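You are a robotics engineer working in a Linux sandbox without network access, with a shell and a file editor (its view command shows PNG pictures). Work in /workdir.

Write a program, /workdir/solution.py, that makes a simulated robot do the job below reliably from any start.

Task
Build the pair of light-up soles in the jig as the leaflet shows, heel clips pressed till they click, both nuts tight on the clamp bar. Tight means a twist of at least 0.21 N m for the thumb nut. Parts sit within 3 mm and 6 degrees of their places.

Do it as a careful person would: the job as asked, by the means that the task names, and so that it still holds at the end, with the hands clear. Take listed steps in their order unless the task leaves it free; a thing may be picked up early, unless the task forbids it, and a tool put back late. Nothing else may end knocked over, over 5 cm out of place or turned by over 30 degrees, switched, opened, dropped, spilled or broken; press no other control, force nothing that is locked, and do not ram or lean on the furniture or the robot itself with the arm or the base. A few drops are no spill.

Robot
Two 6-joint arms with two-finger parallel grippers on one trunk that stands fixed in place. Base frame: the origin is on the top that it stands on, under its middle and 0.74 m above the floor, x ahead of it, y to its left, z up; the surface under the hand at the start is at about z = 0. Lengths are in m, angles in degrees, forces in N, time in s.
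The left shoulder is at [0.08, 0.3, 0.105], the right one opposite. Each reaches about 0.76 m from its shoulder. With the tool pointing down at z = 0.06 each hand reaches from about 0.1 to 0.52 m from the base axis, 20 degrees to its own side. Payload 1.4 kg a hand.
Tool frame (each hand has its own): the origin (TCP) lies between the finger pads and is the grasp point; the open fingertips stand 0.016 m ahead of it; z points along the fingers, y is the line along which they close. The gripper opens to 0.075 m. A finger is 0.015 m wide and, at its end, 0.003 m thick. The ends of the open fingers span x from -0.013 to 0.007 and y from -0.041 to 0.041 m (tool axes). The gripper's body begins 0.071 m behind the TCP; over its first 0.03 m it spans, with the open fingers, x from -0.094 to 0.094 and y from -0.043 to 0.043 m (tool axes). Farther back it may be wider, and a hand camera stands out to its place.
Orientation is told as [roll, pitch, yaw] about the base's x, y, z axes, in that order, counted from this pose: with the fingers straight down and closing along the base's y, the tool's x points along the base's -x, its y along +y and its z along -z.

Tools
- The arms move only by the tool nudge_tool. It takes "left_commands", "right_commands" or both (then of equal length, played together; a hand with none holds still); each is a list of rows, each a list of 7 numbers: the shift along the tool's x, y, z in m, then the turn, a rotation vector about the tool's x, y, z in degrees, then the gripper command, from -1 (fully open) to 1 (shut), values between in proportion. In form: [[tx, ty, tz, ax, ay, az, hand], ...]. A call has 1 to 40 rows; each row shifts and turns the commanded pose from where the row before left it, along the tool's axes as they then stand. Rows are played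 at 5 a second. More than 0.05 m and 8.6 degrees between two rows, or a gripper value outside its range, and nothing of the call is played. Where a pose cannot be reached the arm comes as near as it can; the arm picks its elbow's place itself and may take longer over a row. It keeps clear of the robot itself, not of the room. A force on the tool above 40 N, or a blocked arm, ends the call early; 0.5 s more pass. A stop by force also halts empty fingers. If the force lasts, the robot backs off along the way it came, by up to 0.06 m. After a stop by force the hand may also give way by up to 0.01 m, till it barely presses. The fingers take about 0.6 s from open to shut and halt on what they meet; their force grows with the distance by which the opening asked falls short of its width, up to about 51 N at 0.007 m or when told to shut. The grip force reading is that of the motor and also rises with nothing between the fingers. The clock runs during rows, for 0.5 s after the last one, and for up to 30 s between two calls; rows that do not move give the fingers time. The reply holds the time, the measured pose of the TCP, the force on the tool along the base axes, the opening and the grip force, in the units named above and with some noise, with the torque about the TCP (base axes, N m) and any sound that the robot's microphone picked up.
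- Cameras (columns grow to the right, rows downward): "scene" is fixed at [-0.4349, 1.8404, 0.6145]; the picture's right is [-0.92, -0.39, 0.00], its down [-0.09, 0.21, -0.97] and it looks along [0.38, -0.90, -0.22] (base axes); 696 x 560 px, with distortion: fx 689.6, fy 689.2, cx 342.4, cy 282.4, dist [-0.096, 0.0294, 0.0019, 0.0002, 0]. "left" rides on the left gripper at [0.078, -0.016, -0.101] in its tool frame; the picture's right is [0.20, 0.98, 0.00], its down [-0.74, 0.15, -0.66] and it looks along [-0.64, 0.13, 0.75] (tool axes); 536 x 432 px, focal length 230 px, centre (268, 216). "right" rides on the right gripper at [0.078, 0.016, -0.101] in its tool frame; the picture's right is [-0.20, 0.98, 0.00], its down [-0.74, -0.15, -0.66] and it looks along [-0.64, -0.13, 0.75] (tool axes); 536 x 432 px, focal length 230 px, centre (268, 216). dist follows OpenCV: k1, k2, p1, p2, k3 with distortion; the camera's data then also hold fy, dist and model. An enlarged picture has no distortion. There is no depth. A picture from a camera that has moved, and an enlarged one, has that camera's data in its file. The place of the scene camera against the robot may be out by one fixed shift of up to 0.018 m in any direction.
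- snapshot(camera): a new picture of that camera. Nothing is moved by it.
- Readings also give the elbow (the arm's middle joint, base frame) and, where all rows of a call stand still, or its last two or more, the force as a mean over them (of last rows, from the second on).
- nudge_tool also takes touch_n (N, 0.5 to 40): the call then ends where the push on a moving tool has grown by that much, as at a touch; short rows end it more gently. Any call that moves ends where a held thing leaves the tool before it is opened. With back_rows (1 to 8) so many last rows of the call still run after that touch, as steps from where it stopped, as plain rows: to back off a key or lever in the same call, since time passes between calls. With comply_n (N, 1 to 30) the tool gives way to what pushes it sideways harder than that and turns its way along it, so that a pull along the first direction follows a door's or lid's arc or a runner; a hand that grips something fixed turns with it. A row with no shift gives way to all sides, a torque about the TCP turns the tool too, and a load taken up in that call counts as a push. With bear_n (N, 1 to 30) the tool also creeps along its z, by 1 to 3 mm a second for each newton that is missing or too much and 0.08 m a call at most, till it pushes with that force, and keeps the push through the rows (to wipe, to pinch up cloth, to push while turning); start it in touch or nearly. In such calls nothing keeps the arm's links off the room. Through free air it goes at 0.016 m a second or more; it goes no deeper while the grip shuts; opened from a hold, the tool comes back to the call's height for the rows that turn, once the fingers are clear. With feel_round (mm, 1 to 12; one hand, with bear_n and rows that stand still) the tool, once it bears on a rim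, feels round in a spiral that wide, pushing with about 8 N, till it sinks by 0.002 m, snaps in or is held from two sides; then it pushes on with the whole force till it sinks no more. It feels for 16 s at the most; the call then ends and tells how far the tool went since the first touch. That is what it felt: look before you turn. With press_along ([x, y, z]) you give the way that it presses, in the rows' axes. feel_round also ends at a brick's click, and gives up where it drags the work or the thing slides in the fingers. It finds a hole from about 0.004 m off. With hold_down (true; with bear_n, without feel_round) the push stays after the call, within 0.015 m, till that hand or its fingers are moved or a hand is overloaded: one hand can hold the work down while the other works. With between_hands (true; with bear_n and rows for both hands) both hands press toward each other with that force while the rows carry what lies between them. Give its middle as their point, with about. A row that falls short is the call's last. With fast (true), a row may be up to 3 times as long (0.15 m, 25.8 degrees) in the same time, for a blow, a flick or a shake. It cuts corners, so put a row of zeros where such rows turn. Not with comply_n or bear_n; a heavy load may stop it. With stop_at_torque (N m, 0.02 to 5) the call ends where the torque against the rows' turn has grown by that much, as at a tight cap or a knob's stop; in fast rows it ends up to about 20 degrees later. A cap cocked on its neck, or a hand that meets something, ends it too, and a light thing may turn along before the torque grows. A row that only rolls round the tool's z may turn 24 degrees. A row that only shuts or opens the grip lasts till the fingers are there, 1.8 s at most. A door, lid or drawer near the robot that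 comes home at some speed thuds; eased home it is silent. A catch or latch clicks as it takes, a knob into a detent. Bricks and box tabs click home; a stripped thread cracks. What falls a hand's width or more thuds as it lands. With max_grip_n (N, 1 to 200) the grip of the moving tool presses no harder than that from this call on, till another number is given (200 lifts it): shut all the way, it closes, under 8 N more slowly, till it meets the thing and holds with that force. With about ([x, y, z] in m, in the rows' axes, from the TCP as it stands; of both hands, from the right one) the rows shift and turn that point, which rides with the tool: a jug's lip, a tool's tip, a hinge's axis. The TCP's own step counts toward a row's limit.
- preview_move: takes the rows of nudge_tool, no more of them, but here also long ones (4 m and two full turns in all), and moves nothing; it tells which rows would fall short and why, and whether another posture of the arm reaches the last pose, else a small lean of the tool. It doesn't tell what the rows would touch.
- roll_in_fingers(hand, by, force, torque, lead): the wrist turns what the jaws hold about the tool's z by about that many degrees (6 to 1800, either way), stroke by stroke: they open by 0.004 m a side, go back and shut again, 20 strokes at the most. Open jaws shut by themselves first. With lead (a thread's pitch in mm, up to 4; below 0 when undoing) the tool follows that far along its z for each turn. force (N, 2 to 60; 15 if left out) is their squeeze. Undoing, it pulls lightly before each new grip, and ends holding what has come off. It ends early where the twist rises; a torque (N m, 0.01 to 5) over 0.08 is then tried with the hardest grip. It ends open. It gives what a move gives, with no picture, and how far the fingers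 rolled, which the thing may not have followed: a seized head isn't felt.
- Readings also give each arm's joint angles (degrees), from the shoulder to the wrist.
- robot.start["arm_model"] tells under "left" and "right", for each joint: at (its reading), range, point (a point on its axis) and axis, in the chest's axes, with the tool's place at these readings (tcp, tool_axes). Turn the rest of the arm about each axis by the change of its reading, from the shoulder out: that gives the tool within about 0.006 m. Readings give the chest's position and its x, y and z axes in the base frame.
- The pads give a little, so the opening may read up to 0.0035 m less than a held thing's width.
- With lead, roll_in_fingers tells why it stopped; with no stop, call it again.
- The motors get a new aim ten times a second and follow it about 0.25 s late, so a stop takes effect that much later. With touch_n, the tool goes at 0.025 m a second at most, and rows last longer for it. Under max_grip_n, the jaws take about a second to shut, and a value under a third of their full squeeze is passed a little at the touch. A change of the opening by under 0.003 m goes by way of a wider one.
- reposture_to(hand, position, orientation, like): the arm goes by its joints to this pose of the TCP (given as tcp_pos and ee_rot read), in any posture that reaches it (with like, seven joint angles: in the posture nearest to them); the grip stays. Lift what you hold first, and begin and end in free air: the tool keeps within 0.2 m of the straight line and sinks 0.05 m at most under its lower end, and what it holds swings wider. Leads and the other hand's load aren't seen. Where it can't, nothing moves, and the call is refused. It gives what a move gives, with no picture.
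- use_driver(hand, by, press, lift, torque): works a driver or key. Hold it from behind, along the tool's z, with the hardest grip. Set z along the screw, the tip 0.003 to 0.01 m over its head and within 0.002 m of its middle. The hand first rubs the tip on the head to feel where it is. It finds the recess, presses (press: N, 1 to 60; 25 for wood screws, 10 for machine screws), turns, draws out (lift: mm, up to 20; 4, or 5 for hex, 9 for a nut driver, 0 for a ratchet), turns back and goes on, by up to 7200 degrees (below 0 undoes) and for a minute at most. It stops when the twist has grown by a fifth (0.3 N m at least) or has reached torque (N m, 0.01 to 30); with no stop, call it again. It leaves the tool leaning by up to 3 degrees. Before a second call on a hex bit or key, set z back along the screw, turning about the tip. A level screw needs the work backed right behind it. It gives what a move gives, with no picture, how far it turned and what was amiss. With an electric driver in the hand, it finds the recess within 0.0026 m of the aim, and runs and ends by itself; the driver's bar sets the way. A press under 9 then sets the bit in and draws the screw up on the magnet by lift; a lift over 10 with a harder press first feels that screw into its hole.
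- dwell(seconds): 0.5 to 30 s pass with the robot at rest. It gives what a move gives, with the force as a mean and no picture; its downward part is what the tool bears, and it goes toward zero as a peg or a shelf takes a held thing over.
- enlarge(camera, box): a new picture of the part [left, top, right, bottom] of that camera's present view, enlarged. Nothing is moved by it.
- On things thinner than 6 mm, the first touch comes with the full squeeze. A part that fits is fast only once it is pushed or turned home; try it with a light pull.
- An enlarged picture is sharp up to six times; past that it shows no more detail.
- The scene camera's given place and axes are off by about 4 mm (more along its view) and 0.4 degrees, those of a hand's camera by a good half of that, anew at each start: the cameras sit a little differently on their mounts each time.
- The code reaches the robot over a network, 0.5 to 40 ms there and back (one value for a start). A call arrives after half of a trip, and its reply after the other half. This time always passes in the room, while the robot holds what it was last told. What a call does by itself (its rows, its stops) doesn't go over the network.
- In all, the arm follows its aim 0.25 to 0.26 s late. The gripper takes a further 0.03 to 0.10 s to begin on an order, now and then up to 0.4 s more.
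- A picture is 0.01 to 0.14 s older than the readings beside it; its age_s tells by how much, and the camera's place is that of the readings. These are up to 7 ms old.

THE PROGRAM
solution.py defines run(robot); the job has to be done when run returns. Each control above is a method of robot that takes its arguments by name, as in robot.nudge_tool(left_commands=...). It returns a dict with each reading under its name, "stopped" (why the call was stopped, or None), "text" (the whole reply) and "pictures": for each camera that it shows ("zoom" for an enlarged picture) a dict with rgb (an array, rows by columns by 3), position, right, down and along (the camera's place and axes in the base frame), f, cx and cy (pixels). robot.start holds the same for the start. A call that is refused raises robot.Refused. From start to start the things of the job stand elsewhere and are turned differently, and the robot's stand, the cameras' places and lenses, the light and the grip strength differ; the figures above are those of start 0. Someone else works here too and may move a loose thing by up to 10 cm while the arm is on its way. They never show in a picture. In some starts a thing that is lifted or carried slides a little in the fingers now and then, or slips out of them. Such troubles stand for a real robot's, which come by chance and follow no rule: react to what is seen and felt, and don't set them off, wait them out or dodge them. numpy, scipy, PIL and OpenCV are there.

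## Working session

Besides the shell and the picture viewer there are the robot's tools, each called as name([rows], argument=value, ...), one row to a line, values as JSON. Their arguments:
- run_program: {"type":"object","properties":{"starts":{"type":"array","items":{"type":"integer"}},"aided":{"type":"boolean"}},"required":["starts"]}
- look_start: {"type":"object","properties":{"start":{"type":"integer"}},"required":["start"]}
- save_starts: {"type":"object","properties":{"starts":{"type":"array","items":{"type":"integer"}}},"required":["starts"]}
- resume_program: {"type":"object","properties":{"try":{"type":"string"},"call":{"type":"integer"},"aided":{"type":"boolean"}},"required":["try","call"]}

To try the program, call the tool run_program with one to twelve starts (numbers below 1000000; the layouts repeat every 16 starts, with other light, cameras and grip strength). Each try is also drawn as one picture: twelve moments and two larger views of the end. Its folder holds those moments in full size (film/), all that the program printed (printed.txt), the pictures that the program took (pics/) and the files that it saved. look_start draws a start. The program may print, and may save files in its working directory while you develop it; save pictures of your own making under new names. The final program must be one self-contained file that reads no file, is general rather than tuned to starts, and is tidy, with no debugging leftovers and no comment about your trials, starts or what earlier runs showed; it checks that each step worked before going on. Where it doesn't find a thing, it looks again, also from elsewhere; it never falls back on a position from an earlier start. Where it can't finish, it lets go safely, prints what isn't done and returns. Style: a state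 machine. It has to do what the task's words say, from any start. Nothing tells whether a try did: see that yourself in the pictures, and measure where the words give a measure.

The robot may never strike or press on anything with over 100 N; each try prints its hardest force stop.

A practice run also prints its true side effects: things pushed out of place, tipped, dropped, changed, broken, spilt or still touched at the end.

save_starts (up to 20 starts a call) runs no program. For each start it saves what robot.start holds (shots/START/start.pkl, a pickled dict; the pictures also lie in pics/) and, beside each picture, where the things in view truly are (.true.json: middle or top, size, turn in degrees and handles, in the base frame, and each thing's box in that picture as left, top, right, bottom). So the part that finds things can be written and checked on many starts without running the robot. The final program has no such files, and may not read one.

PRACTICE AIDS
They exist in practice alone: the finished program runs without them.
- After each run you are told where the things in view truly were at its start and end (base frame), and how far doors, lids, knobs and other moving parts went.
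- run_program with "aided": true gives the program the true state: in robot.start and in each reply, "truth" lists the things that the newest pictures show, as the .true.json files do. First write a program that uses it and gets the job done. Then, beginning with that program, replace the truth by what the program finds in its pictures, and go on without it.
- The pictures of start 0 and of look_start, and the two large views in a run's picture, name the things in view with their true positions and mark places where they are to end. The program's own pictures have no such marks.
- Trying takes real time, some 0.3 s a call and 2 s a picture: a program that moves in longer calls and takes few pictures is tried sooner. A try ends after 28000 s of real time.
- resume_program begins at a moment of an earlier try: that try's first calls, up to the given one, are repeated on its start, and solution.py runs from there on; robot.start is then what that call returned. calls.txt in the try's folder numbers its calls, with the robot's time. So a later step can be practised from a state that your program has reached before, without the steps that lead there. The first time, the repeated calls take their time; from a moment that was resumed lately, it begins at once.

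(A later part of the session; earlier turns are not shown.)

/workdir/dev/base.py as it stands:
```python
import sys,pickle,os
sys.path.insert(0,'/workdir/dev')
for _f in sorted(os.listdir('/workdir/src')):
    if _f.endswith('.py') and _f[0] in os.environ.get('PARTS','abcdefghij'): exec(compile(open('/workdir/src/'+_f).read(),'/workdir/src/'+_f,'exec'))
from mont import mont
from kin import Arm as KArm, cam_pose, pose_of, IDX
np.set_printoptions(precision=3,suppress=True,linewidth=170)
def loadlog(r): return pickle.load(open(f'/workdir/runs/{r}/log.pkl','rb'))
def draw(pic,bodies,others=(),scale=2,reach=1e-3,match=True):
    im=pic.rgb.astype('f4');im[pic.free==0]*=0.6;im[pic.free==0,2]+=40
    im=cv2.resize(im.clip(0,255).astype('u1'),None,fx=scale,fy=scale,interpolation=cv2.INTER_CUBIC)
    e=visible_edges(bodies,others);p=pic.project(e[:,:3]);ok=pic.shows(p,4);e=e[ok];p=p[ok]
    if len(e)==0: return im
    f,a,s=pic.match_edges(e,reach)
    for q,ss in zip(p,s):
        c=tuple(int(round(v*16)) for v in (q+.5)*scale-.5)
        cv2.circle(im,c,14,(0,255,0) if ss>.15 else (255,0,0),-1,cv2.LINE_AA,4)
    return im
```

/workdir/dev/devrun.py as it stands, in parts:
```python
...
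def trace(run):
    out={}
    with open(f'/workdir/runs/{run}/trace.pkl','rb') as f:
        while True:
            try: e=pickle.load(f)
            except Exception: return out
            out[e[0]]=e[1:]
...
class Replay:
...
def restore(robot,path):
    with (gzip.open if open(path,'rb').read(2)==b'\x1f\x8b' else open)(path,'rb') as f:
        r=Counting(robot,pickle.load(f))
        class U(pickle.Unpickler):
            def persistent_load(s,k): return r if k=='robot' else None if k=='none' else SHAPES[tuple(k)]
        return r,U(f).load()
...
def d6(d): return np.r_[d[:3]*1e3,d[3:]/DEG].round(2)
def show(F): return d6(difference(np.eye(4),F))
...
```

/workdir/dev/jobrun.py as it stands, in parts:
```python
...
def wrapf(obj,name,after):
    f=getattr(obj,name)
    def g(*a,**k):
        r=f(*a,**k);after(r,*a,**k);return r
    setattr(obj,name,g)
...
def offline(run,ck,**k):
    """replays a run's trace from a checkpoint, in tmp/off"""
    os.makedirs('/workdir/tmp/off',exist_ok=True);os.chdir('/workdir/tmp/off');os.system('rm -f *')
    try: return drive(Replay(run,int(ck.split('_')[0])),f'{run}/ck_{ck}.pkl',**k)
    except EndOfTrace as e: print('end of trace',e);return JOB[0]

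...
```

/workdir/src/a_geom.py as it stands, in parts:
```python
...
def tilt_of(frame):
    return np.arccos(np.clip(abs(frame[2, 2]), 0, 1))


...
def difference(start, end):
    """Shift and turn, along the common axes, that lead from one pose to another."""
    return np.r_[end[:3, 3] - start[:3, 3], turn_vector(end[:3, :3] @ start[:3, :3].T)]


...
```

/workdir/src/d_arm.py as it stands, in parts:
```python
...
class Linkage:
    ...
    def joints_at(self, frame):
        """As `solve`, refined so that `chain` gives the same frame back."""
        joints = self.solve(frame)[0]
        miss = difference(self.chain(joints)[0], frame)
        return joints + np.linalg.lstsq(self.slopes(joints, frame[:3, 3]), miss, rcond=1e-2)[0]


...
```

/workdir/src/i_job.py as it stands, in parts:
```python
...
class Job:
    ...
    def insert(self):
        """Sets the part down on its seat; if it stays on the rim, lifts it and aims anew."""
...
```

```bash
cd /workdir; python3 dev/st.py 030_start68 030_start69 030_start70 030_start71 030_start72 030_start73 030_start74 030_start75 | cut -c1-210
```

```text
# outsole
   68@121  2.7,0.0 | end 0.1 -0.2 -0.1 | ld 0.94 | z0.1 t0.1 firm 1.00 d0.0
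   68@146  3.6,0.2 | end 0.3 0.3 0.3 | ld 0.95 | z0.1 t0.2 firm 1.00 d0.3
   69@132  4.9,0.0 | end -0.5 -0.8 -0.1 | ld 0.97 | z0.0 t0.1 firm 1.00 d1.0
   69@157  3.4,0.3 | end 0.1 0.1 0.2 | ld 0.97 | z0.2 t0.1 firm 1.00 d0.9
   70@124  4.1,-0.1 | end 0.1 -0.0 -0.1 | ld 0.97 | z0.1 t0.1 firm 1.00 d0.6
   70@152  3.5,0.2 | end -0.2 0.1 0.1 | ld 0.94 | z0.3 t0.0 firm 1.00 d0.4
   71@120  2.8,0.1 | end 0.6 0.4 -0.0 | ld 0.95 | z-0.0 t0.0 firm 1.00 d0.7
   71@149  5.8,0.1 | end 0.6 0.8 0.0 | ld 0.97 | z0.1 t0.2 firm 1.00 d0.2
   72@176  2.7,0.3 | end -0.1 -0.1 0.1 | ld 0.97 | z0.1 t0.1 firm 1.00 d0.4
   72@204  2.7,0.3 | end -0.1 0.8 0.2 | ld 0.98 | z0.1 t0.2 firm 1.00 d0.7
   73@194  3.5,-0.0 | end -0.0 0.7 -0.2 | ld 0.99 | z0.0 t0.0 firm 1.00 d0.4
   73@219  4.6,-0.1 | end 0.5 2.1 -0.4 | ld 0.98 | z0.1 t0.1 firm 1.00 d0.6
   74@118  3.9,-0.0 | end 0.7 0.4 -0.0 | ld 0.97 | z0.1 t0.1 firm 1.00 d0.7
   74@142  3.5,0.3 | end 0.7 0.4 0.1 | ld 0.97 | z0.1 t0.2 firm 1.00 d0.6
   75@120  5.4,-0.7 | end 0.8 0.5 -0.8 | ld 0.97 | z0.1 t0.1 firm 0.99 d0.3
   75@146  3.9,0.1 | end 0.8 -0.2 -0.1 | ld 0.98 | z0.2 t0.1 firm 1.00 d0.6
# midsole
   68@204  0.2 | end 0.7 0.6 0.0 | ld 0.93 | z0.1 t0.0 firm 1.00 d0.8
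   68@232  1.8,0.5 | end 0.1 -0.3 0.3 | ld 0.97 | z0.2 t0.2 firm 0.99 d0.5
   69@183  8.1>7.8 / 1.7,0.2 | end 0.1 0.9 0.1 | ld 0.99 | z0.0 t0.5 firm 1.00 d0.3
   69@218  0.1,-0.1 | end 0.3 -0.3 -0.1 | ld 0.99 | z-0.1 t0.1 firm 1.00 d0.2
   70@191  7.9>3.5 / 5.8>3.6 / 1.2,0.2 | end 0.5 0.0 0.1 | ld 0.98 | z0.4 t0.2 firm 1.00 d0.2
   70@241  0.5,0.4 | end -0.9 0.4 0.3 | ld 0.96 | z0.4 t0.1 firm 0.99 d0.5
   71@210  7.9>8.0 / 0.4,0.2 | end 0.6 0.6 0.1 | ld 0.97 | z0.2 t0.0 firm 1.00 d0.4
   71@245  7.6>0.1 | end -0.6 0.4 -0.0 | ld 0.96 | z0.2 t0.2 firm 0.99 d0.7
   72@229  0.1,-0.2 | end -0.4 -0.0 -0.3 | ld 0.97 | z0.1 t0.0 firm 1.00 d0.8
   72@254  8.3>8.1 / 0.9,0.3 | end 0.2 0.1 0.2 | ld 0.97 | z0.3 t0.2 firm 0.99 d0.3
   73@287  0.4,0.1 | end 0.4 0.4 -0.0 | ld 0.98 | z0.0 t0.0 firm 1.00 d0.5
   73@313  0.2,0.2 | end 0.4 0.8 0.0 | ld 0.97 | z0.1 t0.2 firm 1.00 d0.6
   74@196  5.0>1.4 / -0.0,-0.2 | end 0.8 0.3 -0.3 | ld 0.96 | z0.2 t0.1 firm 1.00 d0.4
   74@232  0.3,-0.1 | end 1.4 0.2 -0.2 | ld 0.97 | z0.3 t0.1 firm 1.00 d0.9
   75@172  -0.4 | end 0.3 0.6 -0.6 | ld 0.99 | z0.3 t0.2 firm 0.99 d0.4
   75@198  5.5>-0.2 | end 1.4 -0.4 -0.4 | ld 0.99 | z0.2 t0.0 firm 1.00 d0.6
# light module
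   68@276  11.4>7.1 | end -0.6 -0.6 7.0 | ld 1.00 | z0.4 t0.8 firm 0.99 d0.5
   68@308  6.3 | end 0.5 0.0 6.2 | ld 0.98 | z0.5 t0.8 firm 0.98 d0.1
   69@274  7.1 | end -0.0 -0.4 7.0 | ld 0.97 | z0.3 t0.3 firm 0.95 d0.1
   69@313  6.9 | end 0.2 0.1 6.8 | ld 0.97 | z0.6 t0.5 firm 0.97 d0.3
   70@293  6.5 | end -0.4 -0.2 6.3 | ld 0.99 | z0.7 t0.9 firm 0.98 d0.5
   70@334  6.5 | end 0.6 0.3 6.2 | ld 0.98 | z0.5 t0.1 firm 0.98 d0.6
   71@271  5.2,5.1 | end 0.3 0.6 5.0 | ld 1.00 | z0.5 t1.2 firm 0.96 d0.2
   71@296  5.8 | end -0.1 -0.1 5.6 | ld 0.97 | z0.5 t1.0 firm 0.99 d0.5
   72@307  6.9 | end -0.6 1.1 6.6 | ld 1.00 | z0.5 t0.6 firm 0.98 d0.1
   72@347  7.5 | end 0.4 -0.2 7.3 | ld 1.00 | z0.5 t0.2 firm 0.98 d0.3
   73@337  7.2 | end 0.0 0.1 7.0 | ld 1.00 | z0.2 t0.3 firm 0.98 d0.4
   73@378  7.4 | end 0.5 0.7 7.2 | ld 1.00 | z0.5 t0.7 firm 0.99 d0.5
   74@276  6.5 | end 0.9 0.6 6.2 | ld 1.00 | z0.5 t0.3 firm 0.95 d0.6
   74@318  8.2 | end 0.4 0.8 7.9 | ld 1.00 | z0.6 t0.8 firm 0.98 d0.4
   75@230  5.0,4.5 | end 0.5 0.1 4.3 | ld 0.99 | z1.0 t0.5 firm 0.98 d0.6
   75@277  6.4 | end 0.4 -1.0 6.2 | ld 0.98 | z0.6 t0.5 firm 0.98 d0.2
# gel pad
   68@347  8.7 | end -1.0 -1.0 8.6 | ld 0.97 | z-0.1 t0.8 firm 0.97 d0.2
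   68@372  5.2,5.0 | end 0.2 -0.5 4.8 | ld 0.96 | z1.1 t0.4 firm 0.98 d0.1
   69@337  7.4 | end -0.0 0.5 7.2 | ld 0.96 | z1.2 t0.8 firm 0.98 d0.5
   69@374  7.9 | end 0.6 -0.1 7.9 | ld 0.96 | z0.2 t0.9 firm 0.96 d0.3
   70@379  7.6 | end -0.8 -0.0 7.5 | ld 0.92 | z-0.1 t0.9 firm 0.94 d0.3
   70@424  7.8,7.9 | end 1.1 0.8 7.9 | ld 0.95 | z0.7 t0.6 firm 0.99 d0.4
   71@336  11.5>10.9 / 11.8>11.5 / 7.0 | end 0.3 0.9 6.6 | ld 0.98 | z-0.0 t1.0 firm 0.94 d0.4
   71@382  11.8>11.7 / 7.0,6.9 | end 0.7 0.7 6.7 | ld 0.94 | z0.4 t0.5 firm 0.94 d0.1
   72@371  8.6,8.5 | end -0.1 0.7 8.4 | ld 0.98 | z0.7 t0.2 firm 0.97 d0.5
   72@397  7.0,6.8 | end -0.5 -0.5 6.7 | ld 0.96 | z-0.2 t1.0 firm 0.92 d0.5
   73@465  11.9>11.4 / 12.0>11.3 / 11.9>11.5 / 11.9>11.5 / 12.3>11.9 / 12.0>11.3 / 11.5>11.1 / 7.1 | end -1.7 -0.0 6.8 | ld 0.96 | z0.4 t0.7 firm 0.96 d0.1
   73@574  12.0>11.7 / 12.1>11.7 / 12.2>11.8 / 11.7>6.7 | end 2.7 1.9 6.5 | ld 0.96 | z-0.2 t0.9 firm 0.88 d0.2
   74@357  11.7>11.1 / 11.4>10.6 / 11.3>10.8 / 7.7,7.5 | end -1.1 1.0 7.4 | ld 0.95 | z0.2 t0.9 firm 0.95 d0.2
   74@415  6.1 | end 0.8 0.2 5.8 | ld 0.97 | z0.9 t0.1 firm 0.98 d0.3
   75@301  5.7,5.4 | end -0.1 0.2 5.1 | ld 0.95 | z0.1 t0.5 firm 0.96 d0.4
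   75@346  11.7>6.0 | end -2.1 0.4 5.7 | ld 0.98 | z0.6 t0.6 firm 0.97 d0.3
# arch shank
   68@418  8.2 | end 0.1 0.3 8.2 | ld 1.00 | z2.1 t2.0 firm 0.94 d0.6
   68@444  8.7 | end 0.2 0.5 8.7 | ld 0.91 | z1.1 t1.3 firm 0.88 d0.2
   69@398  7.7 | end -0.2 0.1 7.6 | ld 0.98 | z3.2 t1.9 firm 0.87 d0.2
   69@422  12.6>7.5 | end 2.0 0.7 7.2 | ld 0.97 | z3.4 t5.2 firm 0.75 d0.4
   70@448  7.4 | end -0.1 0.0 7.3 | ld 0.93 | z4.6 t1.4 firm 0.69 d0.6
   70@477  7.0 | end -0.5 0.0 6.9 | ld 0.89 | z3.1 t1.2 firm 0.77 d0.5
   71@438  9.4 | end -0.3 -0.4 9.3 | ld 0.97 | z3.4 t1.6 firm 0.92 d0.7
   71@460  8.7 | end 0.6 -0.1 8.5 | ld 0.95 | z0.9 t1.5 firm 0.93 d0.2
   72@445  6.7 | end 0.5 0.8 6.5 | ld 0.96 | z5.5 t0.7 firm 0.54 d0.7 | z4.5 t2.7 firm 0.65 d0.6
   72@477  8.9 | end -0.5 0.2 8.8 | ld 0.91 | z2.4 t1.2 firm 0.77 d0.3
   73@654  8.4 | end 0.2 0.2 8.1 | ld 0.98 | z5.8 t1.4 firm 0.94 d0.6
   73@678  8.2 | end -0.2 1.0 8.1 | ld 0.91 | z2.3 t1.6 firm 0.82 d0.6
   74@463  7.9 | end -0.5 -0.7 7.7 | ld 0.98 | z4.0 t1.3 firm 0.75 d0.2
   74@487  11.6>11.3 / 11.7>11.0 / 5.7,5.1 | end -0.8 0.0 4.9 | ld 0.97 | z4.3 t3.7 firm 0.85 d0.5
   75@372  8.2 | end -0.1 -0.8 7.9 | ld 0.95 | z5.8 t2.6 firm 0.89 d0.5
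   75@398  6.2 | end -0.0 0.2 5.9 | ld 0.96 | z4.2 t1.2 firm 0.91 d0.5
# heel clip
   68@484  6.3>-0.3 | end -0.1 1.6 -0.3 | ld 0.86 | z0.0 t0.2 firm 0.94 d0.2
   68@526  1.0,-0.5 | end 0.4 0.0 -0.7 | ld 0.85 | z-0.2 t0.3 firm 0.94 d0.1
   69@465  6.8>-0.5 | end -0.3 -0.5 -0.7 | ld 0.92 | z0.3 t0.1 firm 0.93 d0.1
   69@511  0.7,-0.2 | end 0.1 -0.4 -0.5 | ld 0.86 | z-0.2 t0.1 firm 0.89 d0.2
   70@522  1.9,-0.3 | end 0.6 0.2 -0.6 | ld 0.90 | z-0.5 t0.6 firm 0.92 d0.1
   70@569  4.1,-0.1 | end -0.5 0.2 -0.4 | ld 0.86 | z0.1 t0.1 firm 0.87 d0.3
   71@504  5.8>-0.8 | end -0.8 1.9 -1.0 | ld 0.83 | z-0.4 t0.4 firm 0.93 d0.2
   71@552  6.6>0.2 | end -0.8 1.3 0.1 | ld 0.84 | z0.2 t0.4 firm 0.93 d0.0
   72@521  6.0>-0.7 | end -0.9 1.9 -0.9 | ld 0.89 | z-0.6 t0.4 firm 0.94 d0.2
   72@551  0.8 | end -0.3 -0.5 -0.6 | ld 0.86 | z0.2 t0.2 firm 0.93 d0.0
   73@728  0.8 | end -0.7 0.8 -0.3 | ld 0.85 | z-0.1 t0.2 firm 0.94 d0.2
   73@773  6.5>-0.3 | end 0.2 1.1 -0.7 | ld 0.88 | z-0.3 t0.3 firm 0.94 d0.1
   74@557  5.8>-1.0 | end -0.6 0.4 -1.3 | ld 0.89 | z-0.6 t0.3 firm 0.93 d0.3
   74@604  0.7,-0.6 | end 0.2 0.2 -0.9 | ld 0.86 | z-0.1 t0.3 firm 0.94 d0.1
# insole
   68@589  0.2 | end 0.2 0.5 0.1 | ld 0.88 | z0.1 t0.4 firm 1.00 d1.0
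   68@611  2.7 | end 0.6 -0.4 2.5 | ld 0.83 | z-0.2 t0.5 firm 0.96 d1.0
   69@537  1.6 | end 1.4 0.4 1.5 | ld 0.98 | z0.4 t0.2 firm 1.00 d0.9
   70@598  5.4>5.6 / 5.7>5.8 / 6.1>5.9 / 6.1>6.2 / 6.5>6.5 / 6.5>6.5 / 7.0>6.9 / 6.5>6.6 / 6.7>6.8 / 7.0>6.9 | end -2.5 0.5 6.9 | ld 0.95
   70@731  0.6 | end -0.6 -0.3 0.6 | ld 0.95 | z0.4 t0.4 firm 1.00 d1.3
   70@786  1.0 | end -0.2 0.4 0.9 | ld 0.93 | z4.9 t3.8 firm 0.68 d2.7 | z0.0 t0.1 firm 0.94 d1.4
   71@615  0.4 | end 0.1 0.4 0.3 | ld 0.97 | z-0.2 t0.4 firm 0.99 d0.8
   71@639  2.4 | end -0.8 0.2 2.2 | ld 0.88 | z0.2 t0.3 firm 0.97 d1.2
   72@604  0.1 | end -1.3 0.1 0.0 | ld 0.91 | z-0.3 t0.9 firm 1.00 d1.6
   72@631  2.6 | end -0.5 0.5 2.4 | ld 0.94 | z0.9 t0.6 firm 0.97 d0.6
   73@842  0.6 | end 0.5 0.6 0.4 | ld 0.93 | z0.2 t0.5 firm 0.95 d0.8
   73@869  2.8>2.8 | end 0.2 -0.1 2.5 | ld 0.86 | z0.0 t0.3 firm 0.96 d0.9
   74@663  0.4 | end 0.1 0.6 0.3 | ld 0.97 | z-0.3 t0.4 firm 1.00 d0.5
   74@684  3.5>3.3 / 3.7>3.7 / 3.6>3.7 / 3.8>3.6 / 3.7>3.5 / 3.7>3.5 / 3.4>3.3 / 3.9>4.0 / 4.0>4.0 / 4.3>4.0 | end -0.7 -1.1 4.0 | ld 0.91
   74@804  0.5 | end 0.9 0.8 0.3 | ld 0.93 | z0.2 t0.8 firm 0.96 d1.8
# clamp bar
   68@637  16.7>-0.4 | end 0.0 -0.5 -0.4 | ld 0.99 | z-1.2 t1.5 firm 1.00 d1.4
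   70@820  18.9>-1.9 | end -1.4 1.5 -1.9 | ld 0.97 | z-0.3 t1.0 firm 0.96 d1.2
   71@663  26.5>24.3 / 26.3>24.6 / 26.4>20.4 / 26.2>26.0 / 27.4>22.5 / 16.6>-1.7 | end 1.9 2.4 -1.9 | ld 0.99 | z0.1 t0.6 firm 0.99 d0.3
   72@656  26.6>26.6 / 26.1>0.0 | end 1.2 1.8 -0.5 | ld 0.97 | z-0.7 t0.8 firm 1.00 d0.3
   73@904  26.6>26.6 / 16.9>-0.4 | end -0.6 1.4 -0.5 | ld 1.00 | z0.3 t0.4 firm 0.99 d1.0
   74@826  27.7>25.8 / 26.7>24.4 / 26.3>25.5 / 27.2>25.4 / 27.3>23.1 / 27.1>25.1 / 26.6>25.6 / 27.6>26.3 / 27.0>26.3 / 26.9>23.5 | end 1.0 0.1 23.5 | ld 0.97
   74@977  15.9>1.4 | end 1.5 0.3 1.3 | ld 0.96 | z0.2 t3.7 firm 0.94 d0.6
# thumb nut
   68@686  8.3,8.0 | end -0.1 0.2 8.0 | ld 0.96 | z1.2 t0.5 firm 0.99 d0.6
   68@788  8.0 | end -0.5 0.5 8.0 | ld 0.98 | z1.3 t0.5 firm 0.99 d0.4
   70@854  8.6 | end -0.5 -0.1 8.6 | ld 0.97 | z0.9 t0.7 firm 0.99 d0.1
   70@969  6.9,6.8 | end -0.4 -0.6 6.8 | ld 0.95 | z0.9 t0.1 firm 1.00 d0.6
   71@767  14.8>14.7 / 15.2>14.9 / 7.8,7.8 | end -0.2 -1.6 7.8 | ld 0.99 | z1.1 t0.4 firm 1.00 d0.4
   71@893  16.4>16.4 / 16.8>16.6 / 16.6>9.3 | end 0.1 1.8 9.3 | ld 0.97 | z0.9 t0.7 firm 1.00 d0.8
   72@696  6.7,6.6 | end -0.1 0.7 6.6 | ld 0.97 | z0.1 t0.8 firm 1.00 d0.6
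   72@813  8.2,8.1 | end -0.9 -0.3 8.1 | ld 0.97 | z1.1 t0.8 firm 0.99 d0.8
   73@962  15.8>15.5 / 16.0>15.8 / 16.9>16.5 / 16.4>16.4 / 17.0>16.7 / 16.6>16.3 / 16.4>8.9 | end -2.1 0.4 8.9 | ld 0.99 | z1.0 t0.2 firm 1.00 d0.6
   73@1143 7.6,7.4 | end 0.4 -0.1 7.4 | ld 0.99 | z1.0 t0.2 firm 1.00 d0.3
   74@1027 15.4>15.0 / 15.2>14.9 / 8.4,8.1 | end -0.6 -0.2 8.1 | ld 0.97 | z0.6 t0.4 firm 0.99 d0.4
   74@1146 16.2>16.0 / 16.2>15.7 / 9.1,8.8 | end 1.1 0.3 8.8 | ld 0.97 | z1.5 t0.3 firm 0.99 d0.3
```

```bash
cd /workdir; grep -n -B22 -A14 'did not get down' runs/030_start75/log.txt | cut -c1-220; ls runs/030_start75/*.png
```

```text
266-   [401] gauge midsole z0.4 sup 0.99 seen 530 step [-0.02 -0.07  0.35 -0.02 -0.01 -0.01]
267-        -> rel [-1.93 -2.73 35.23 -0.14  0.21 -0.05]
268-   [404] load n=1 sup 0.96 seen 69 step [-0.08 -0.04  0.17  0.11  0.59 -0.15] 
269-   [404] gauge jig z1.5 sup 0.95 seen 2450 step [ 0.17 -0.1  -0.31 -0.02 -0.01 -0.01]
270-   [404] gauge midsole z0.4 sup 1.00 seen 504 step [-0.03 -0.06  0.35 -0.02 -0.   -0.01]
271-        -> rel [ 0.98 -1.04 18.17 -0.03  0.52 -0.07]
272-== insert ('arch shank', -1) [404] t=603 
273-   [405] settled [-0.04  0.37  0.04  0.05  0.02 -0.08]
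274-   [406] l {'bear_n': 4} rel [-0.12  0.02  6.16 -0.05 -0.17 -0.08] F [-0.3 -0.6  3. ] T 0.0 gap 16.7 
275-== let_go ('arch shank', -1) [406] t=607 
276-   [407] l {'bear_n': 7} rel [-0.02  0.21  5.87 -0.05 -0.17 -0.08] F [ 0.6 -0.7  7.5] T 0.01 gap 16.7 
277-== check ('arch shank', -1) [410] t=612 
278-   [412] gauge jig z1.5 sup 0.95 seen 2677 step [-0.22 -0.43  0.43  0.04 -0.1  -0.25]
279-   [412] gauge midsole z0.4 sup 0.99 seen 699 step [-0.19 -0.06  0.42 -0.02  0.04 -0.03]
280-   [412] gauge arch shank z4 sup 0.79 seen 115 step [-1.57 -0.17  4.24 -0.33 -1.2  -0.21]
281-   [412] gauge arch shank z0.4 sup 0.91 seen 117 step [-0.24  0.49  0.16  0.01 -0.01  0.34]
282-== choose ('heel clip', 1) [412] t=612 
283-== approach ('heel clip', 1) [412] t=612 left [316.  68. -45.] thing [538.02 629.22   0.     0.     0.    77.88] grasp [-17.08  14.6   11.   -17.76  24.1   71.25] gap 20.8
284-   [415] spot n=1 sup 0.95 seen 359 step [ 2.47  0.16 -1.73  0.28 -0.71 -0.37] 
285-== grip ('heel clip', 1) [415] t=621 
286-   [419] settled [ 0.9  -0.43  1.65 -0.02 -0.08 -0.05]
287-   [429] settled [ 2.22  0.71  3.06 -0.17 -1.12 -0.07]
288:!! grip: the fingers did not get down beside the heel clip
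289-== recover ('heel clip', 1) [429] t=643 
290-== choose ('heel clip', 1) [432] t=649 
291-== approach ('heel clip', 1) [432] t=649 left [ 316.   68. -150.] thing [538.67 631.56   0.     0.     0.    77.41] grasp [  -0.78   29.83   11.     39.01    6.6  -156.45] gap 20.8
292-   [436] spot n=10 sup 0.12 seen 358 step [-4.06  1.85  0.16 -0.28 -0.3   3.19] 
293-== search ('heel clip', 1) [436] t=661 
294-!! search: the heel clip is nowhere to be seen
295-== recover ('heel clip', 1) [563] t=836 
296-== choose ('heel clip', 1) [565] t=843 
297-== search ('heel clip', 1) [565] t=843 
298-!! search: the heel clip is nowhere to be seen
299-== give_up ('heel clip', 1) [693] t=1020 
300-!! Not done: left heel clip, right heel clip, left insole, right insole, clamp bar, left thumb nut, right thumb nut
301-== finish ('heel clip', 1) [693] t=1020 
302-END None ('heel clip', 1) t=1027 cpu=156
runs/030_start75/film.png
runs/030_start75/v0429_trouble.png
runs/030_start75/v0436_spot.png
runs/030_start75/v0563_trouble.png
```

```bash
cd /workdir; cat dev/v_tr.py; python3 - <<'EOF'
import sys; sys.path.insert(0,'/workdir/dev')
from devrun import *
tr=trace('030_start75')
for n in range(413,437):
    k,kw,r=tr[n]
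    if k=='nudge_tool':
        print(n,len(kw.get('left_commands',[])),r['left_tcp_pos'],r['left_ee_rot'],r['left_ft_force'],r['left_finger_gap'],r['left_joint angles'], 'REACH' if 'reach' in r['text'] else '', r.get('heard',''))
    else: print(n,k)
EOF
python3 dev/v_tr.py 030_start75 2 1.5 414 415 435 436
```

```text
"""v_tr.py RUN cols scale n n n: pictures of a run's trace"""
import sys;sys.path.insert(0,'/workdir/dev')
from devrun import *
from devrun import _unpack
tr=trace(sys.argv[1]);ims=[];labs=[]
for n in map(int,sys.argv[4:]):
    for k,p in _unpack(tr[n][2])['pictures'].items(): ims.append(p['rgb']);labs.append(f'{n} {k}')
mont(ims,'/workdir/tmp/a.png',int(sys.argv[2]),float(sys.argv[3]),labs)
413 30 [0.5031, 0.6364, 0.0655] [-3.8, 26.2, 147.9] [-1.2, -2.4, -0.8] 0.0209 [-48.6, 63.9, 0.0, 29.1, 78.3, 64.9, 102.2]  
414 snapshot
415 enlarge
416 5 [0.5118, 0.6353, 0.0431] [-3.7, 26.4, 148.1] [-1.4, -1.1, 0.3] 0.0209 [-47.8, 64.6, 0.0, 33.0, 73.3, 64.9, 103.2]  
417 5 [0.5121, 0.6331, 0.0409] [-2.9, 26.6, 148.0] [2.1, 1.4, 0.6] 0.0209 [-47.7, 65.9, 0.0, 30.9, 74.9, 64.5, 102.9]  
418 5 [0.51, 0.6323, 0.042] [-2.5, 26.6, 148.3] [0.4, 1.1, -0.8] 0.0209 [-47.8, 65.4, 0.0, 31.7, 75.0, 64.4, 102.8]  
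419 5 [0.5128, 0.6327, 0.047] [-3.3, 26.7, 147.9] [-0.9, -0.8, -1.1] 0.0209 [-47.7, 65.4, 0.0, 30.8, 75.1, 64.4, 103.0]  
420 7 [0.5196, 0.6328, 0.0358] [-4.0, 27.2, 147.7] [-1.5, -1.2, -0.8] 0.0209 [-47.2, 65.4, 0.0, 33.6, 71.3, 64.2, 103.7]  
421 5 [0.5221, 0.6304, 0.0346] [-4.6, 27.5, 147.4] [1.1, 2.0, 4.1] 0.0209 [-46.9, 64.1, 0.0, 36.6, 68.9, 64.0, 104.1]  
422 5 [0.5185, 0.6283, 0.0349] [-3.3, 26.5, 147.8] [-0.7, 0.4, 2.4] 0.0209 [-46.8, 64.9, 0.0, 34.4, 71.7, 64.7, 103.8]  
423 5 [0.5211, 0.6293, 0.0343] [-3.7, 26.9, 147.6] [-0.5, 0.1, 3.6] 0.0208 [-46.8, 65.7, 0.0, 33.2, 71.8, 64.5, 103.8]  
424 5 [0.5216, 0.6295, 0.0334] [-4.1, 27.3, 147.5] [-0.3, 1.4, 4.9] 0.0208 [-46.8, 64.6, 0.0, 35.6, 69.8, 64.1, 104.0]  
425 5 [0.5215, 0.6294, 0.0331] [-4.0, 27.3, 147.5] [-0.9, -1.0, 2.8] 0.0207 [-46.8, 64.9, 0.0, 35.1, 70.2, 64.1, 103.9]  
426 5 [0.5211, 0.6302, 0.0331] [-3.7, 27.1, 147.6] [0.0, -0.6, 4.7] 0.0206 [-46.9, 65.5, 0.0, 33.8, 71.1, 64.2, 103.9]  
427 5 [0.5217, 0.6298, 0.033] [-3.7, 27.1, 147.8] [1.0, 2.0, 6.7] 0.0206 [-46.8, 65.4, 0.0, 34.0, 70.9, 64.3, 104.1]  
428 5 [0.5213, 0.6299, 0.0324] [-4.1, 27.0, 147.3] [-2.3, -2.7, 4.0] 0.021 [-46.8, 65.0, 0.0, 35.0, 70.2, 64.4, 103.8]  
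429 5 [0.5213, 0.6302, 0.0324] [-3.8, 27.7, 147.6] [2.1, 1.7, 7.4] 0.0206 [-47.0, 65.3, 0.0, 34.8, 70.3, 63.6, 103.8]  
430 2 [0.5213, 0.6302, 0.0324] [-3.8, 27.7, 147.6] [0.8, 2.1, 7.2] 0.0207 [-47.0, 65.2, 0.0, 34.8, 70.3, 63.6, 103.8]  
431 8 [0.5019, 0.632, 0.0337] [-2.0, 25.7, 148.6] [0.4, -0.7, -1.1] 0.0207 [-48.3, 63.2, 0.0, 37.5, 72.3, 65.2, 102.3]  
432 4 [0.5089, 0.6374, 0.0452] [-5.6, 27.6, 146.7] [0.0, -0.6, 0.0] 0.0207 [-48.5, 61.6, 0.0, 39.0, 68.9, 63.7, 102.0]  
433 36 [0.4719, 0.6119, 0.048] [13.8, 13.7, -36.4] [3.6, 1.8, 1.0] 0.0207 [-27.1, 61.1, 0.0, 34.6, 77.6, 108.2, -66.2]  
434 12 [0.517, 0.6099, 0.0596] [-1.9, 29.8, -84.7] [0.8, -0.8, 0.1] 0.0207 [-21.8, 60.3, 0.0, 39.0, 73.4, 119.0, -108.0]  
435 snapshot
436 enlarge
```

View /workdir/tmp/a.png

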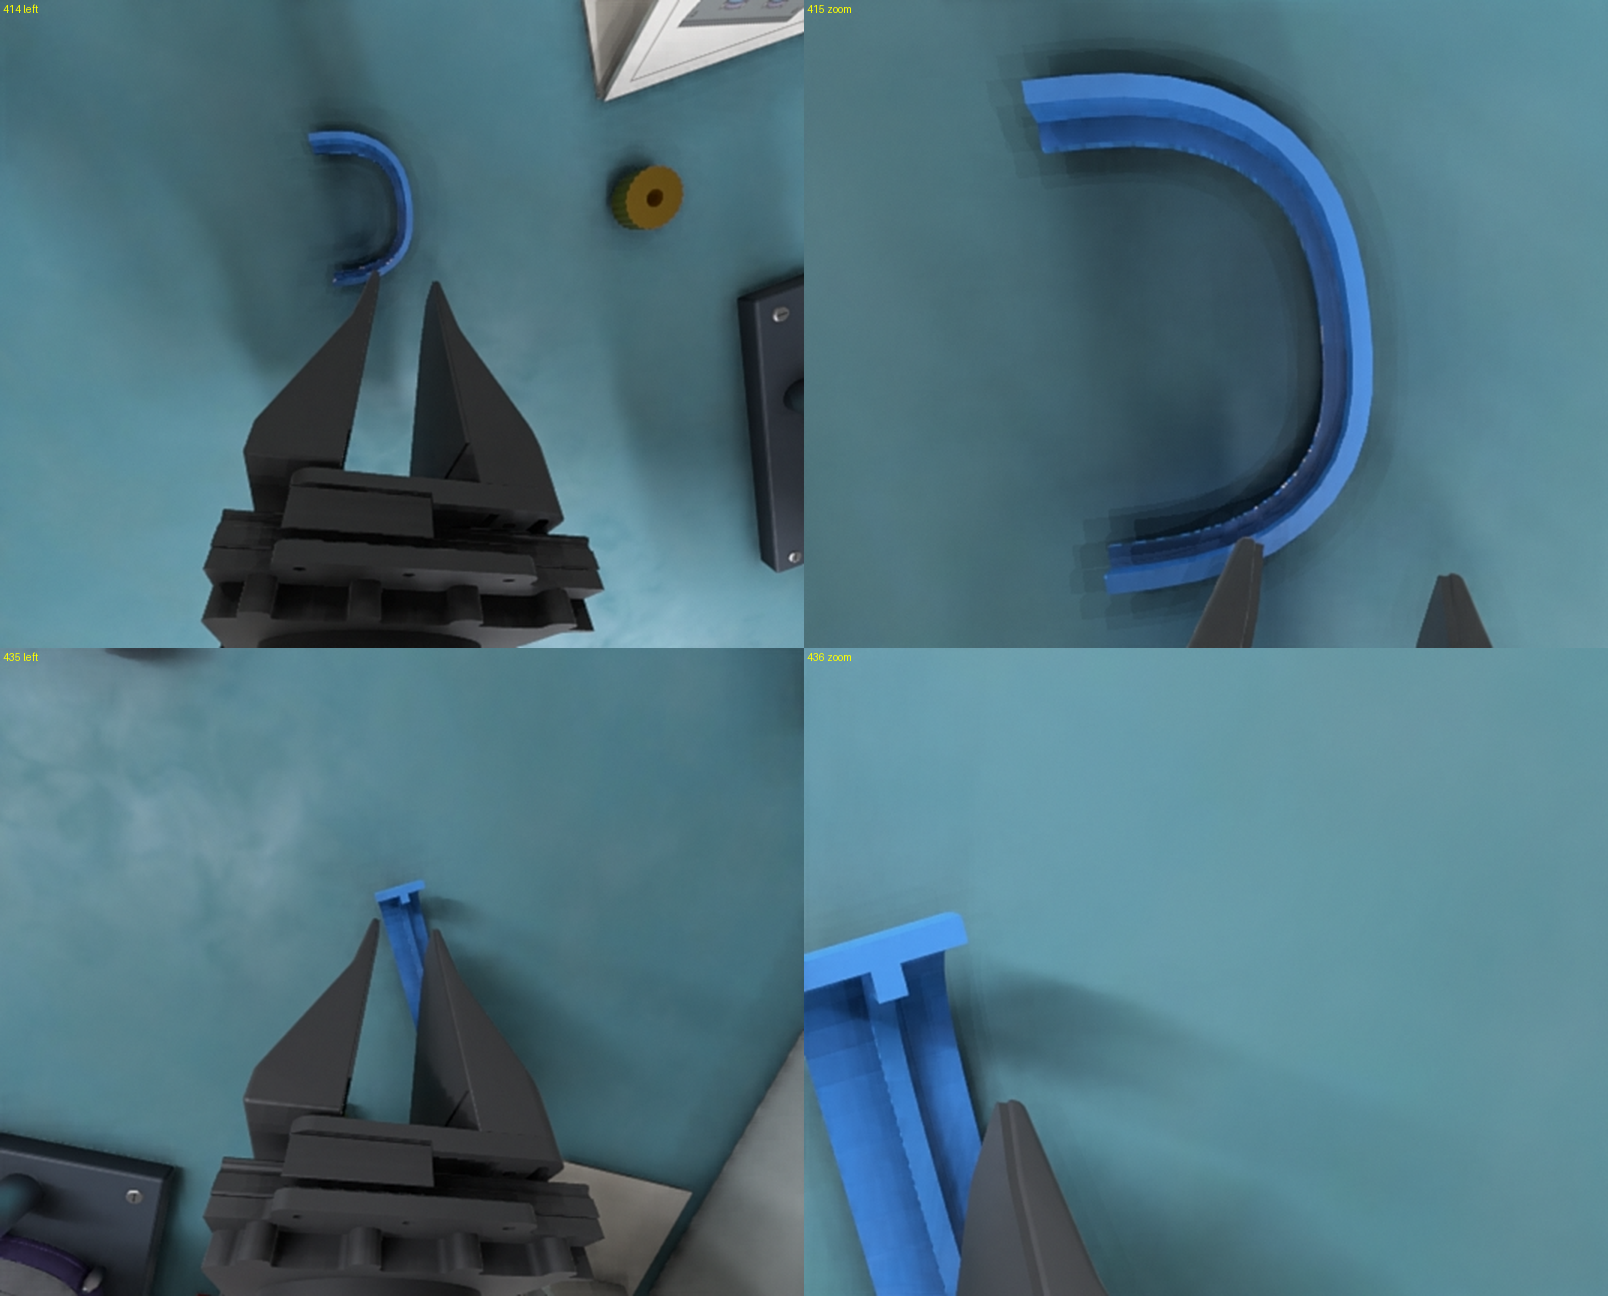

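```bash
cd /workdir; ls runs/030_start75/ck_4[0-3]*; cat > tmp/t2.py <<'EOF'
import sys; sys.path.insert(0,'/workdir/dev')
from jobrun import *
def pp(r,h,aims,rest=0,**o):
    q=h.linkage.joints_at(aims[-1])
    print(h.robot.n,'aim',show(aims[-1])[:3],'lag',d6(difference(aims[-1],h.reading)),'joint lag',((h.joints-q)/DEG).round(2),'F',h.force)
wrapf(Hand,'play',pp)
try: offline(sys.argv[1],sys.argv[2],until=lambda j:j.robot.n>int(sys.argv[3]))
except BaseException as e: print(repr(e))
EOF
python3 tmp/t2.py 030_start75 412_approach 434
```

```text
runs/030_start75/ck_404_insert.pkl
runs/030_start75/ck_406_let_go.pkl
runs/030_start75/ck_410_check.pkl
runs/030_start75/ck_412_approach.pkl
runs/030_start75/ck_412_choose.pkl
runs/030_start75/ck_415_grip.pkl
runs/030_start75/ck_429_recover.pkl
runs/030_start75/ck_432_approach.pkl
runs/030_start75/ck_432_choose.pkl
runs/030_start75/ck_436_search.pkl
413 aim [507.05 632.94  54.97] lag [ 2.71  0.56 -4.06  0.61  0.09 -0.28] joint lag [ 0.3   0.54 -0.27 -0.64  0.47 -0.06] F [-1.2 -2.4 -0.8]
416 aim [518.56 630.1   30.82] lag [-0.07  2.28 -2.29  0.45 -0.02  0.33] joint lag [-0.08 -0.48  1.39 -1.36  0.32  0.23] F [-1.4 -1.1  0.3]
417 aim [518.65 628.99  32.18] lag [ 0.07  0.94 -5.84 -0.04  0.19  0.05] joint lag [-0.03  0.38  0.5  -0.73  0.12  0.  ] F [2.1 1.4 0.6]
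418 aim [518.51 629.46  34.27] lag [-1.94 -0.39 -6.84 -0.55  0.48  0.05] joint lag [-0.13  0.22  1.01 -0.47 -0.02 -0.09] F [ 0.4  1.1 -0.8]
419 aim [519.6  630.28  35.2 ] lag [-0.11 -0.67 -2.73 -0.32  0.2  -0.02] joint lag [ 0.02  0.36 -0.12  0.12 -0.07  0.01] F [-0.9 -0.8 -1.1]
420 aim [525.99 626.43  14.92] lag [ 0.5   3.36  6.42  0.27 -0.8   0.07] joint lag [-0.32  0.23 -1.6   0.71 -0.44 -0.2 ] F [-1.5 -1.2 -0.8]
421 aim [525.72 624.43  11.48] lag [ 3.41  3.03  8.71  0.68 -1.77  0.11] joint lag [-0.17 -1.06  0.79 -1.48 -0.82  0.08] F [1.1 2.  4.1]
422 aim [524.19 624.33   9.55] lag [ 0.95  0.9  10.79  0.5  -0.92 -0.03] joint lag [-0.08 -1.04 -0.11  0.19 -0.34 -0.08] F [-0.7  0.4  2.4]
423 aim [525.17 625.4    7.88] lag [ 2.71  0.85 11.91  0.55 -1.11 -0.17] joint lag [ 0.02 -0.52 -1.28  0.68 -0.45 -0.08] F [-0.5  0.1  3.6]
424 aim [524.38 625.63   6.98] lag [ 4.13  0.85 11.97  0.65 -1.68 -0.16] joint lag [ 0.04 -1.09  0.05 -0.59 -0.79  0.  ] F [-0.3  1.4  4.9]
425 aim [523.49 625.75   6.79] lag [ 4.91  0.6  11.86  0.63 -1.94 -0.21] joint lag [ 0.07 -1.24  0.49 -1.05 -0.99  0.01] F [-0.9 -1.   2.8]
426 aim [522.88 625.91   6.81] lag [ 5.04  1.2  11.81  0.52 -1.84 -0.27] joint lag [ 0.02 -0.43 -1.11 -0.05 -1.02 -0.1 ] F [ 0.  -0.6  4.7]
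427 aim [522.61 625.56   6.83] lag [ 5.92  1.18 11.69  0.46 -1.83 -0.12] joint lag [ 0.1  -0.25 -1.41  0.02 -1.01  0.15] F [1.  2.  6.7]
428 aim [522.11 625.51   6.9 ] lag [ 6.04  1.38 11.01  0.76 -1.92 -0.37] joint lag [ 0.11 -0.4  -0.98 -0.43 -0.91 -0.13] F [-2.3 -2.7  4. ]
429 aim [521.96 625.45   7.31] lag [ 6.3   1.61 10.69  0.32 -2.43 -0.31] joint lag [-0.06 -0.36 -0.67 -0.8  -1.59 -0.14] F [2.1 1.7 7.4]
grip: the fingers did not get down beside the heel clip
430 aim [523.54 625.85   9.98] lag [ 4.73  1.21  8.02  0.24 -1.82 -0.23] joint lag [-0.04 -0.26 -0.52 -0.6  -1.19 -0.1 ] F [0.8 2.1 7.2]
431 aim [515.66 633.6   44.43] lag [ -7.43  -4.8  -25.41  -1.53   4.08   0.28] joint lag [0.31 2.08 0.17 1.47 2.11 0.3 ] F [ 0.4 -0.7 -1.1]
432 aim [521.23 637.2   54.08] lag [ -5.18  -2.6  -23.25  -0.97   3.81   0.23] joint lag [ 0.37  2.44 -1.14  1.88  2.29  0.14] F [ 0.  -0.6  0. ]
433 aim [476.99 617.52  48.22] lag [ -5.8   -0.27 -15.6   -0.83   2.39   0.58] joint lag [-0.15  2.21 -0.67  1.09  0.4   0.39] F [3.6 1.8 1. ]
434 aim [519.37 620.1   57.06] lag [ -3.66  -2.19 -11.6   -0.44   2.     0.23] joint lag [ 0.18  1.51 -0.43  1.14  0.39  0.41] F [ 0.8 -0.8  0.1]
```

```bash
cd /workdir; grep -n -B8 -A10 'ferry: the right' runs/030_start69/log.txt | cut -c1-220; ls runs/030_start69/ck_5[5-9]* runs/030_start69/ck_6*| head -20; python3 - <<'EOF'
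import sys; sys.path.insert(0,'/workdir/dev')
from devrun import *
tr=trace('030_start69')
print([(n,tr[n][0]) for n in range(555,600)])
EOF
```

```text
422-== approach ('insole', -1) [571] t=890 right [284.  36. -15.] thing [ 178.81 -177.37   18.      0.      0.     17.43] grasp [-18.    -1.06  -1.     0.     0.     0.  ] gap 68.3
423-   [575] spot n=1 sup 0.97 seen 476 step [ 0.37 -1.05 -1.24 -0.36 -0.13  0.02] 
424-== grip ('insole', -1) [575] t=900 
425-   [576] settled [-0.44 -0.33 -1.04 -0.15  0.07  0.05]
426-   [577] settled [-0.25 -0.49 -0.51 -0.15  0.08  0.05]
427-   [578] r {'max_grip_n': 200} at [ 163.03 -184.3    16.49   -0.12   -0.     17.49] F [ 0.3  0.5 -0.7] T 0.02 gap 49.8 
428-== ferry ('insole', -1) [579] t=906 
429-   [580] r {} at [221.84 -79.9   66.59   0.27  -0.08   1.74] F [-0.2  0.1  0.7] T 0.02 gap 0.1 stopped in row 8 (right hand): the held thing left the tool; the commanded pose is now the measured onestopped in row 8 (
430:!! ferry: the right arm was stopped: stopped in row 8 (right hand): the held thing left the tool; the commanded pose is now the measured one
431-== recover ('insole', -1) [580] t=908 
432-== choose ('insole', -1) [582] t=913 
433-== search ('insole', -1) [582] t=913 
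434-== choose ('insole', -1) [650] t=1010 
435-!! choose: no hand can take the insole from where it lies
436-== recover ('insole', -1) [650] t=1010 
437-== choose ('insole', -1) [650] t=1010 
438-!! choose: no hand can take the insole from where it lies
439-== recover ('insole', -1) [650] t=1010 
440-== choose ('insole', -1) [650] t=1010 
runs/030_start69/ck_550_check.pkl
runs/030_start69/ck_552_choose.pkl
runs/030_start69/ck_571_approach.pkl
runs/030_start69/ck_575_grip.pkl
runs/030_start69/ck_579_ferry.pkl
runs/030_start69/ck_580_recover.pkl
runs/030_start69/ck_582_choose.pkl
runs/030_start69/ck_582_search.pkl
runs/030_start69/ck_650_choose.pkl
runs/030_start69/ck_650_finish.pkl
runs/030_start69/ck_650_give_up.pkl
runs/030_start69/ck_650_recover.pkl
[(555, 'preview_move'), (556, 'preview_move'), (557, 'preview_move'), (558, 'preview_move'), (559, 'preview_move'), (560, 'preview_move'), (561, 'preview_move'), (562, 'preview_move'), (563, 'preview_move'), (564, 'preview_move'), (565, 'preview_move'), (566, 'preview_move'), (567, 'preview_move'), (568, 'preview_move'), (569, 'preview_move'), (570, 'preview_move'), (571, 'preview_move'), (572, 'nudge_tool'), (573, 'nudge_tool'), (574, 'snapshot'), (575, 'enlarge'), (576, 'nudge_tool'), (577, 'nudge_tool'), (578, 'nudge_tool'), (579, 'nudge_tool'), (580, 'nudge_tool'), (581, 'nudge_tool'), (582, 'nudge_tool'), (583, 'nudge_tool'), (584, 'snapshot'), (585, 'nudge_tool'), (586, 'snapshot'), (587, 'nudge_tool'), (588, 'snapshot'), (589, 'nudge_tool'), (590, 'snapshot'), (591, 'nudge_tool'), (592, 'snapshot'), (593, 'nudge_tool'), (594, 'snapshot'), (595, 'nudge_tool'), (596, 'snapshot'), (597, 'nudge_tool'), (598, 'snapshot'), (599, 'nudge_tool')]
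```

```bash
cd /workdir; python3 dev/v_tr.py 030_start69 3 1.0 574 584 586 588 590 592; cat > tmp/t3.py <<'EOF'
import sys; sys.path.insert(0,'/workdir/dev')
from jobrun import *
r,j=restore(Replay('030_start69',650),'/workdir/runs/030_start69/ck_650_choose.pkl')
for t in j.bench.things:
    if t.name=='insole': print(show(t.frame),t.merit,t.lies_level,t.base is None,tilt_of(t.frame)/DEG)
EOF
python3 tmp/t3.py
```

```text
[288.4  307.44  35.7   -0.07   0.05   0.73] 0.995481270461289 False False 0.0899151472597344
[ 200.02 -128.38    0.      0.      0.     19.14] 0.8899082568807342 True True 0.0
```

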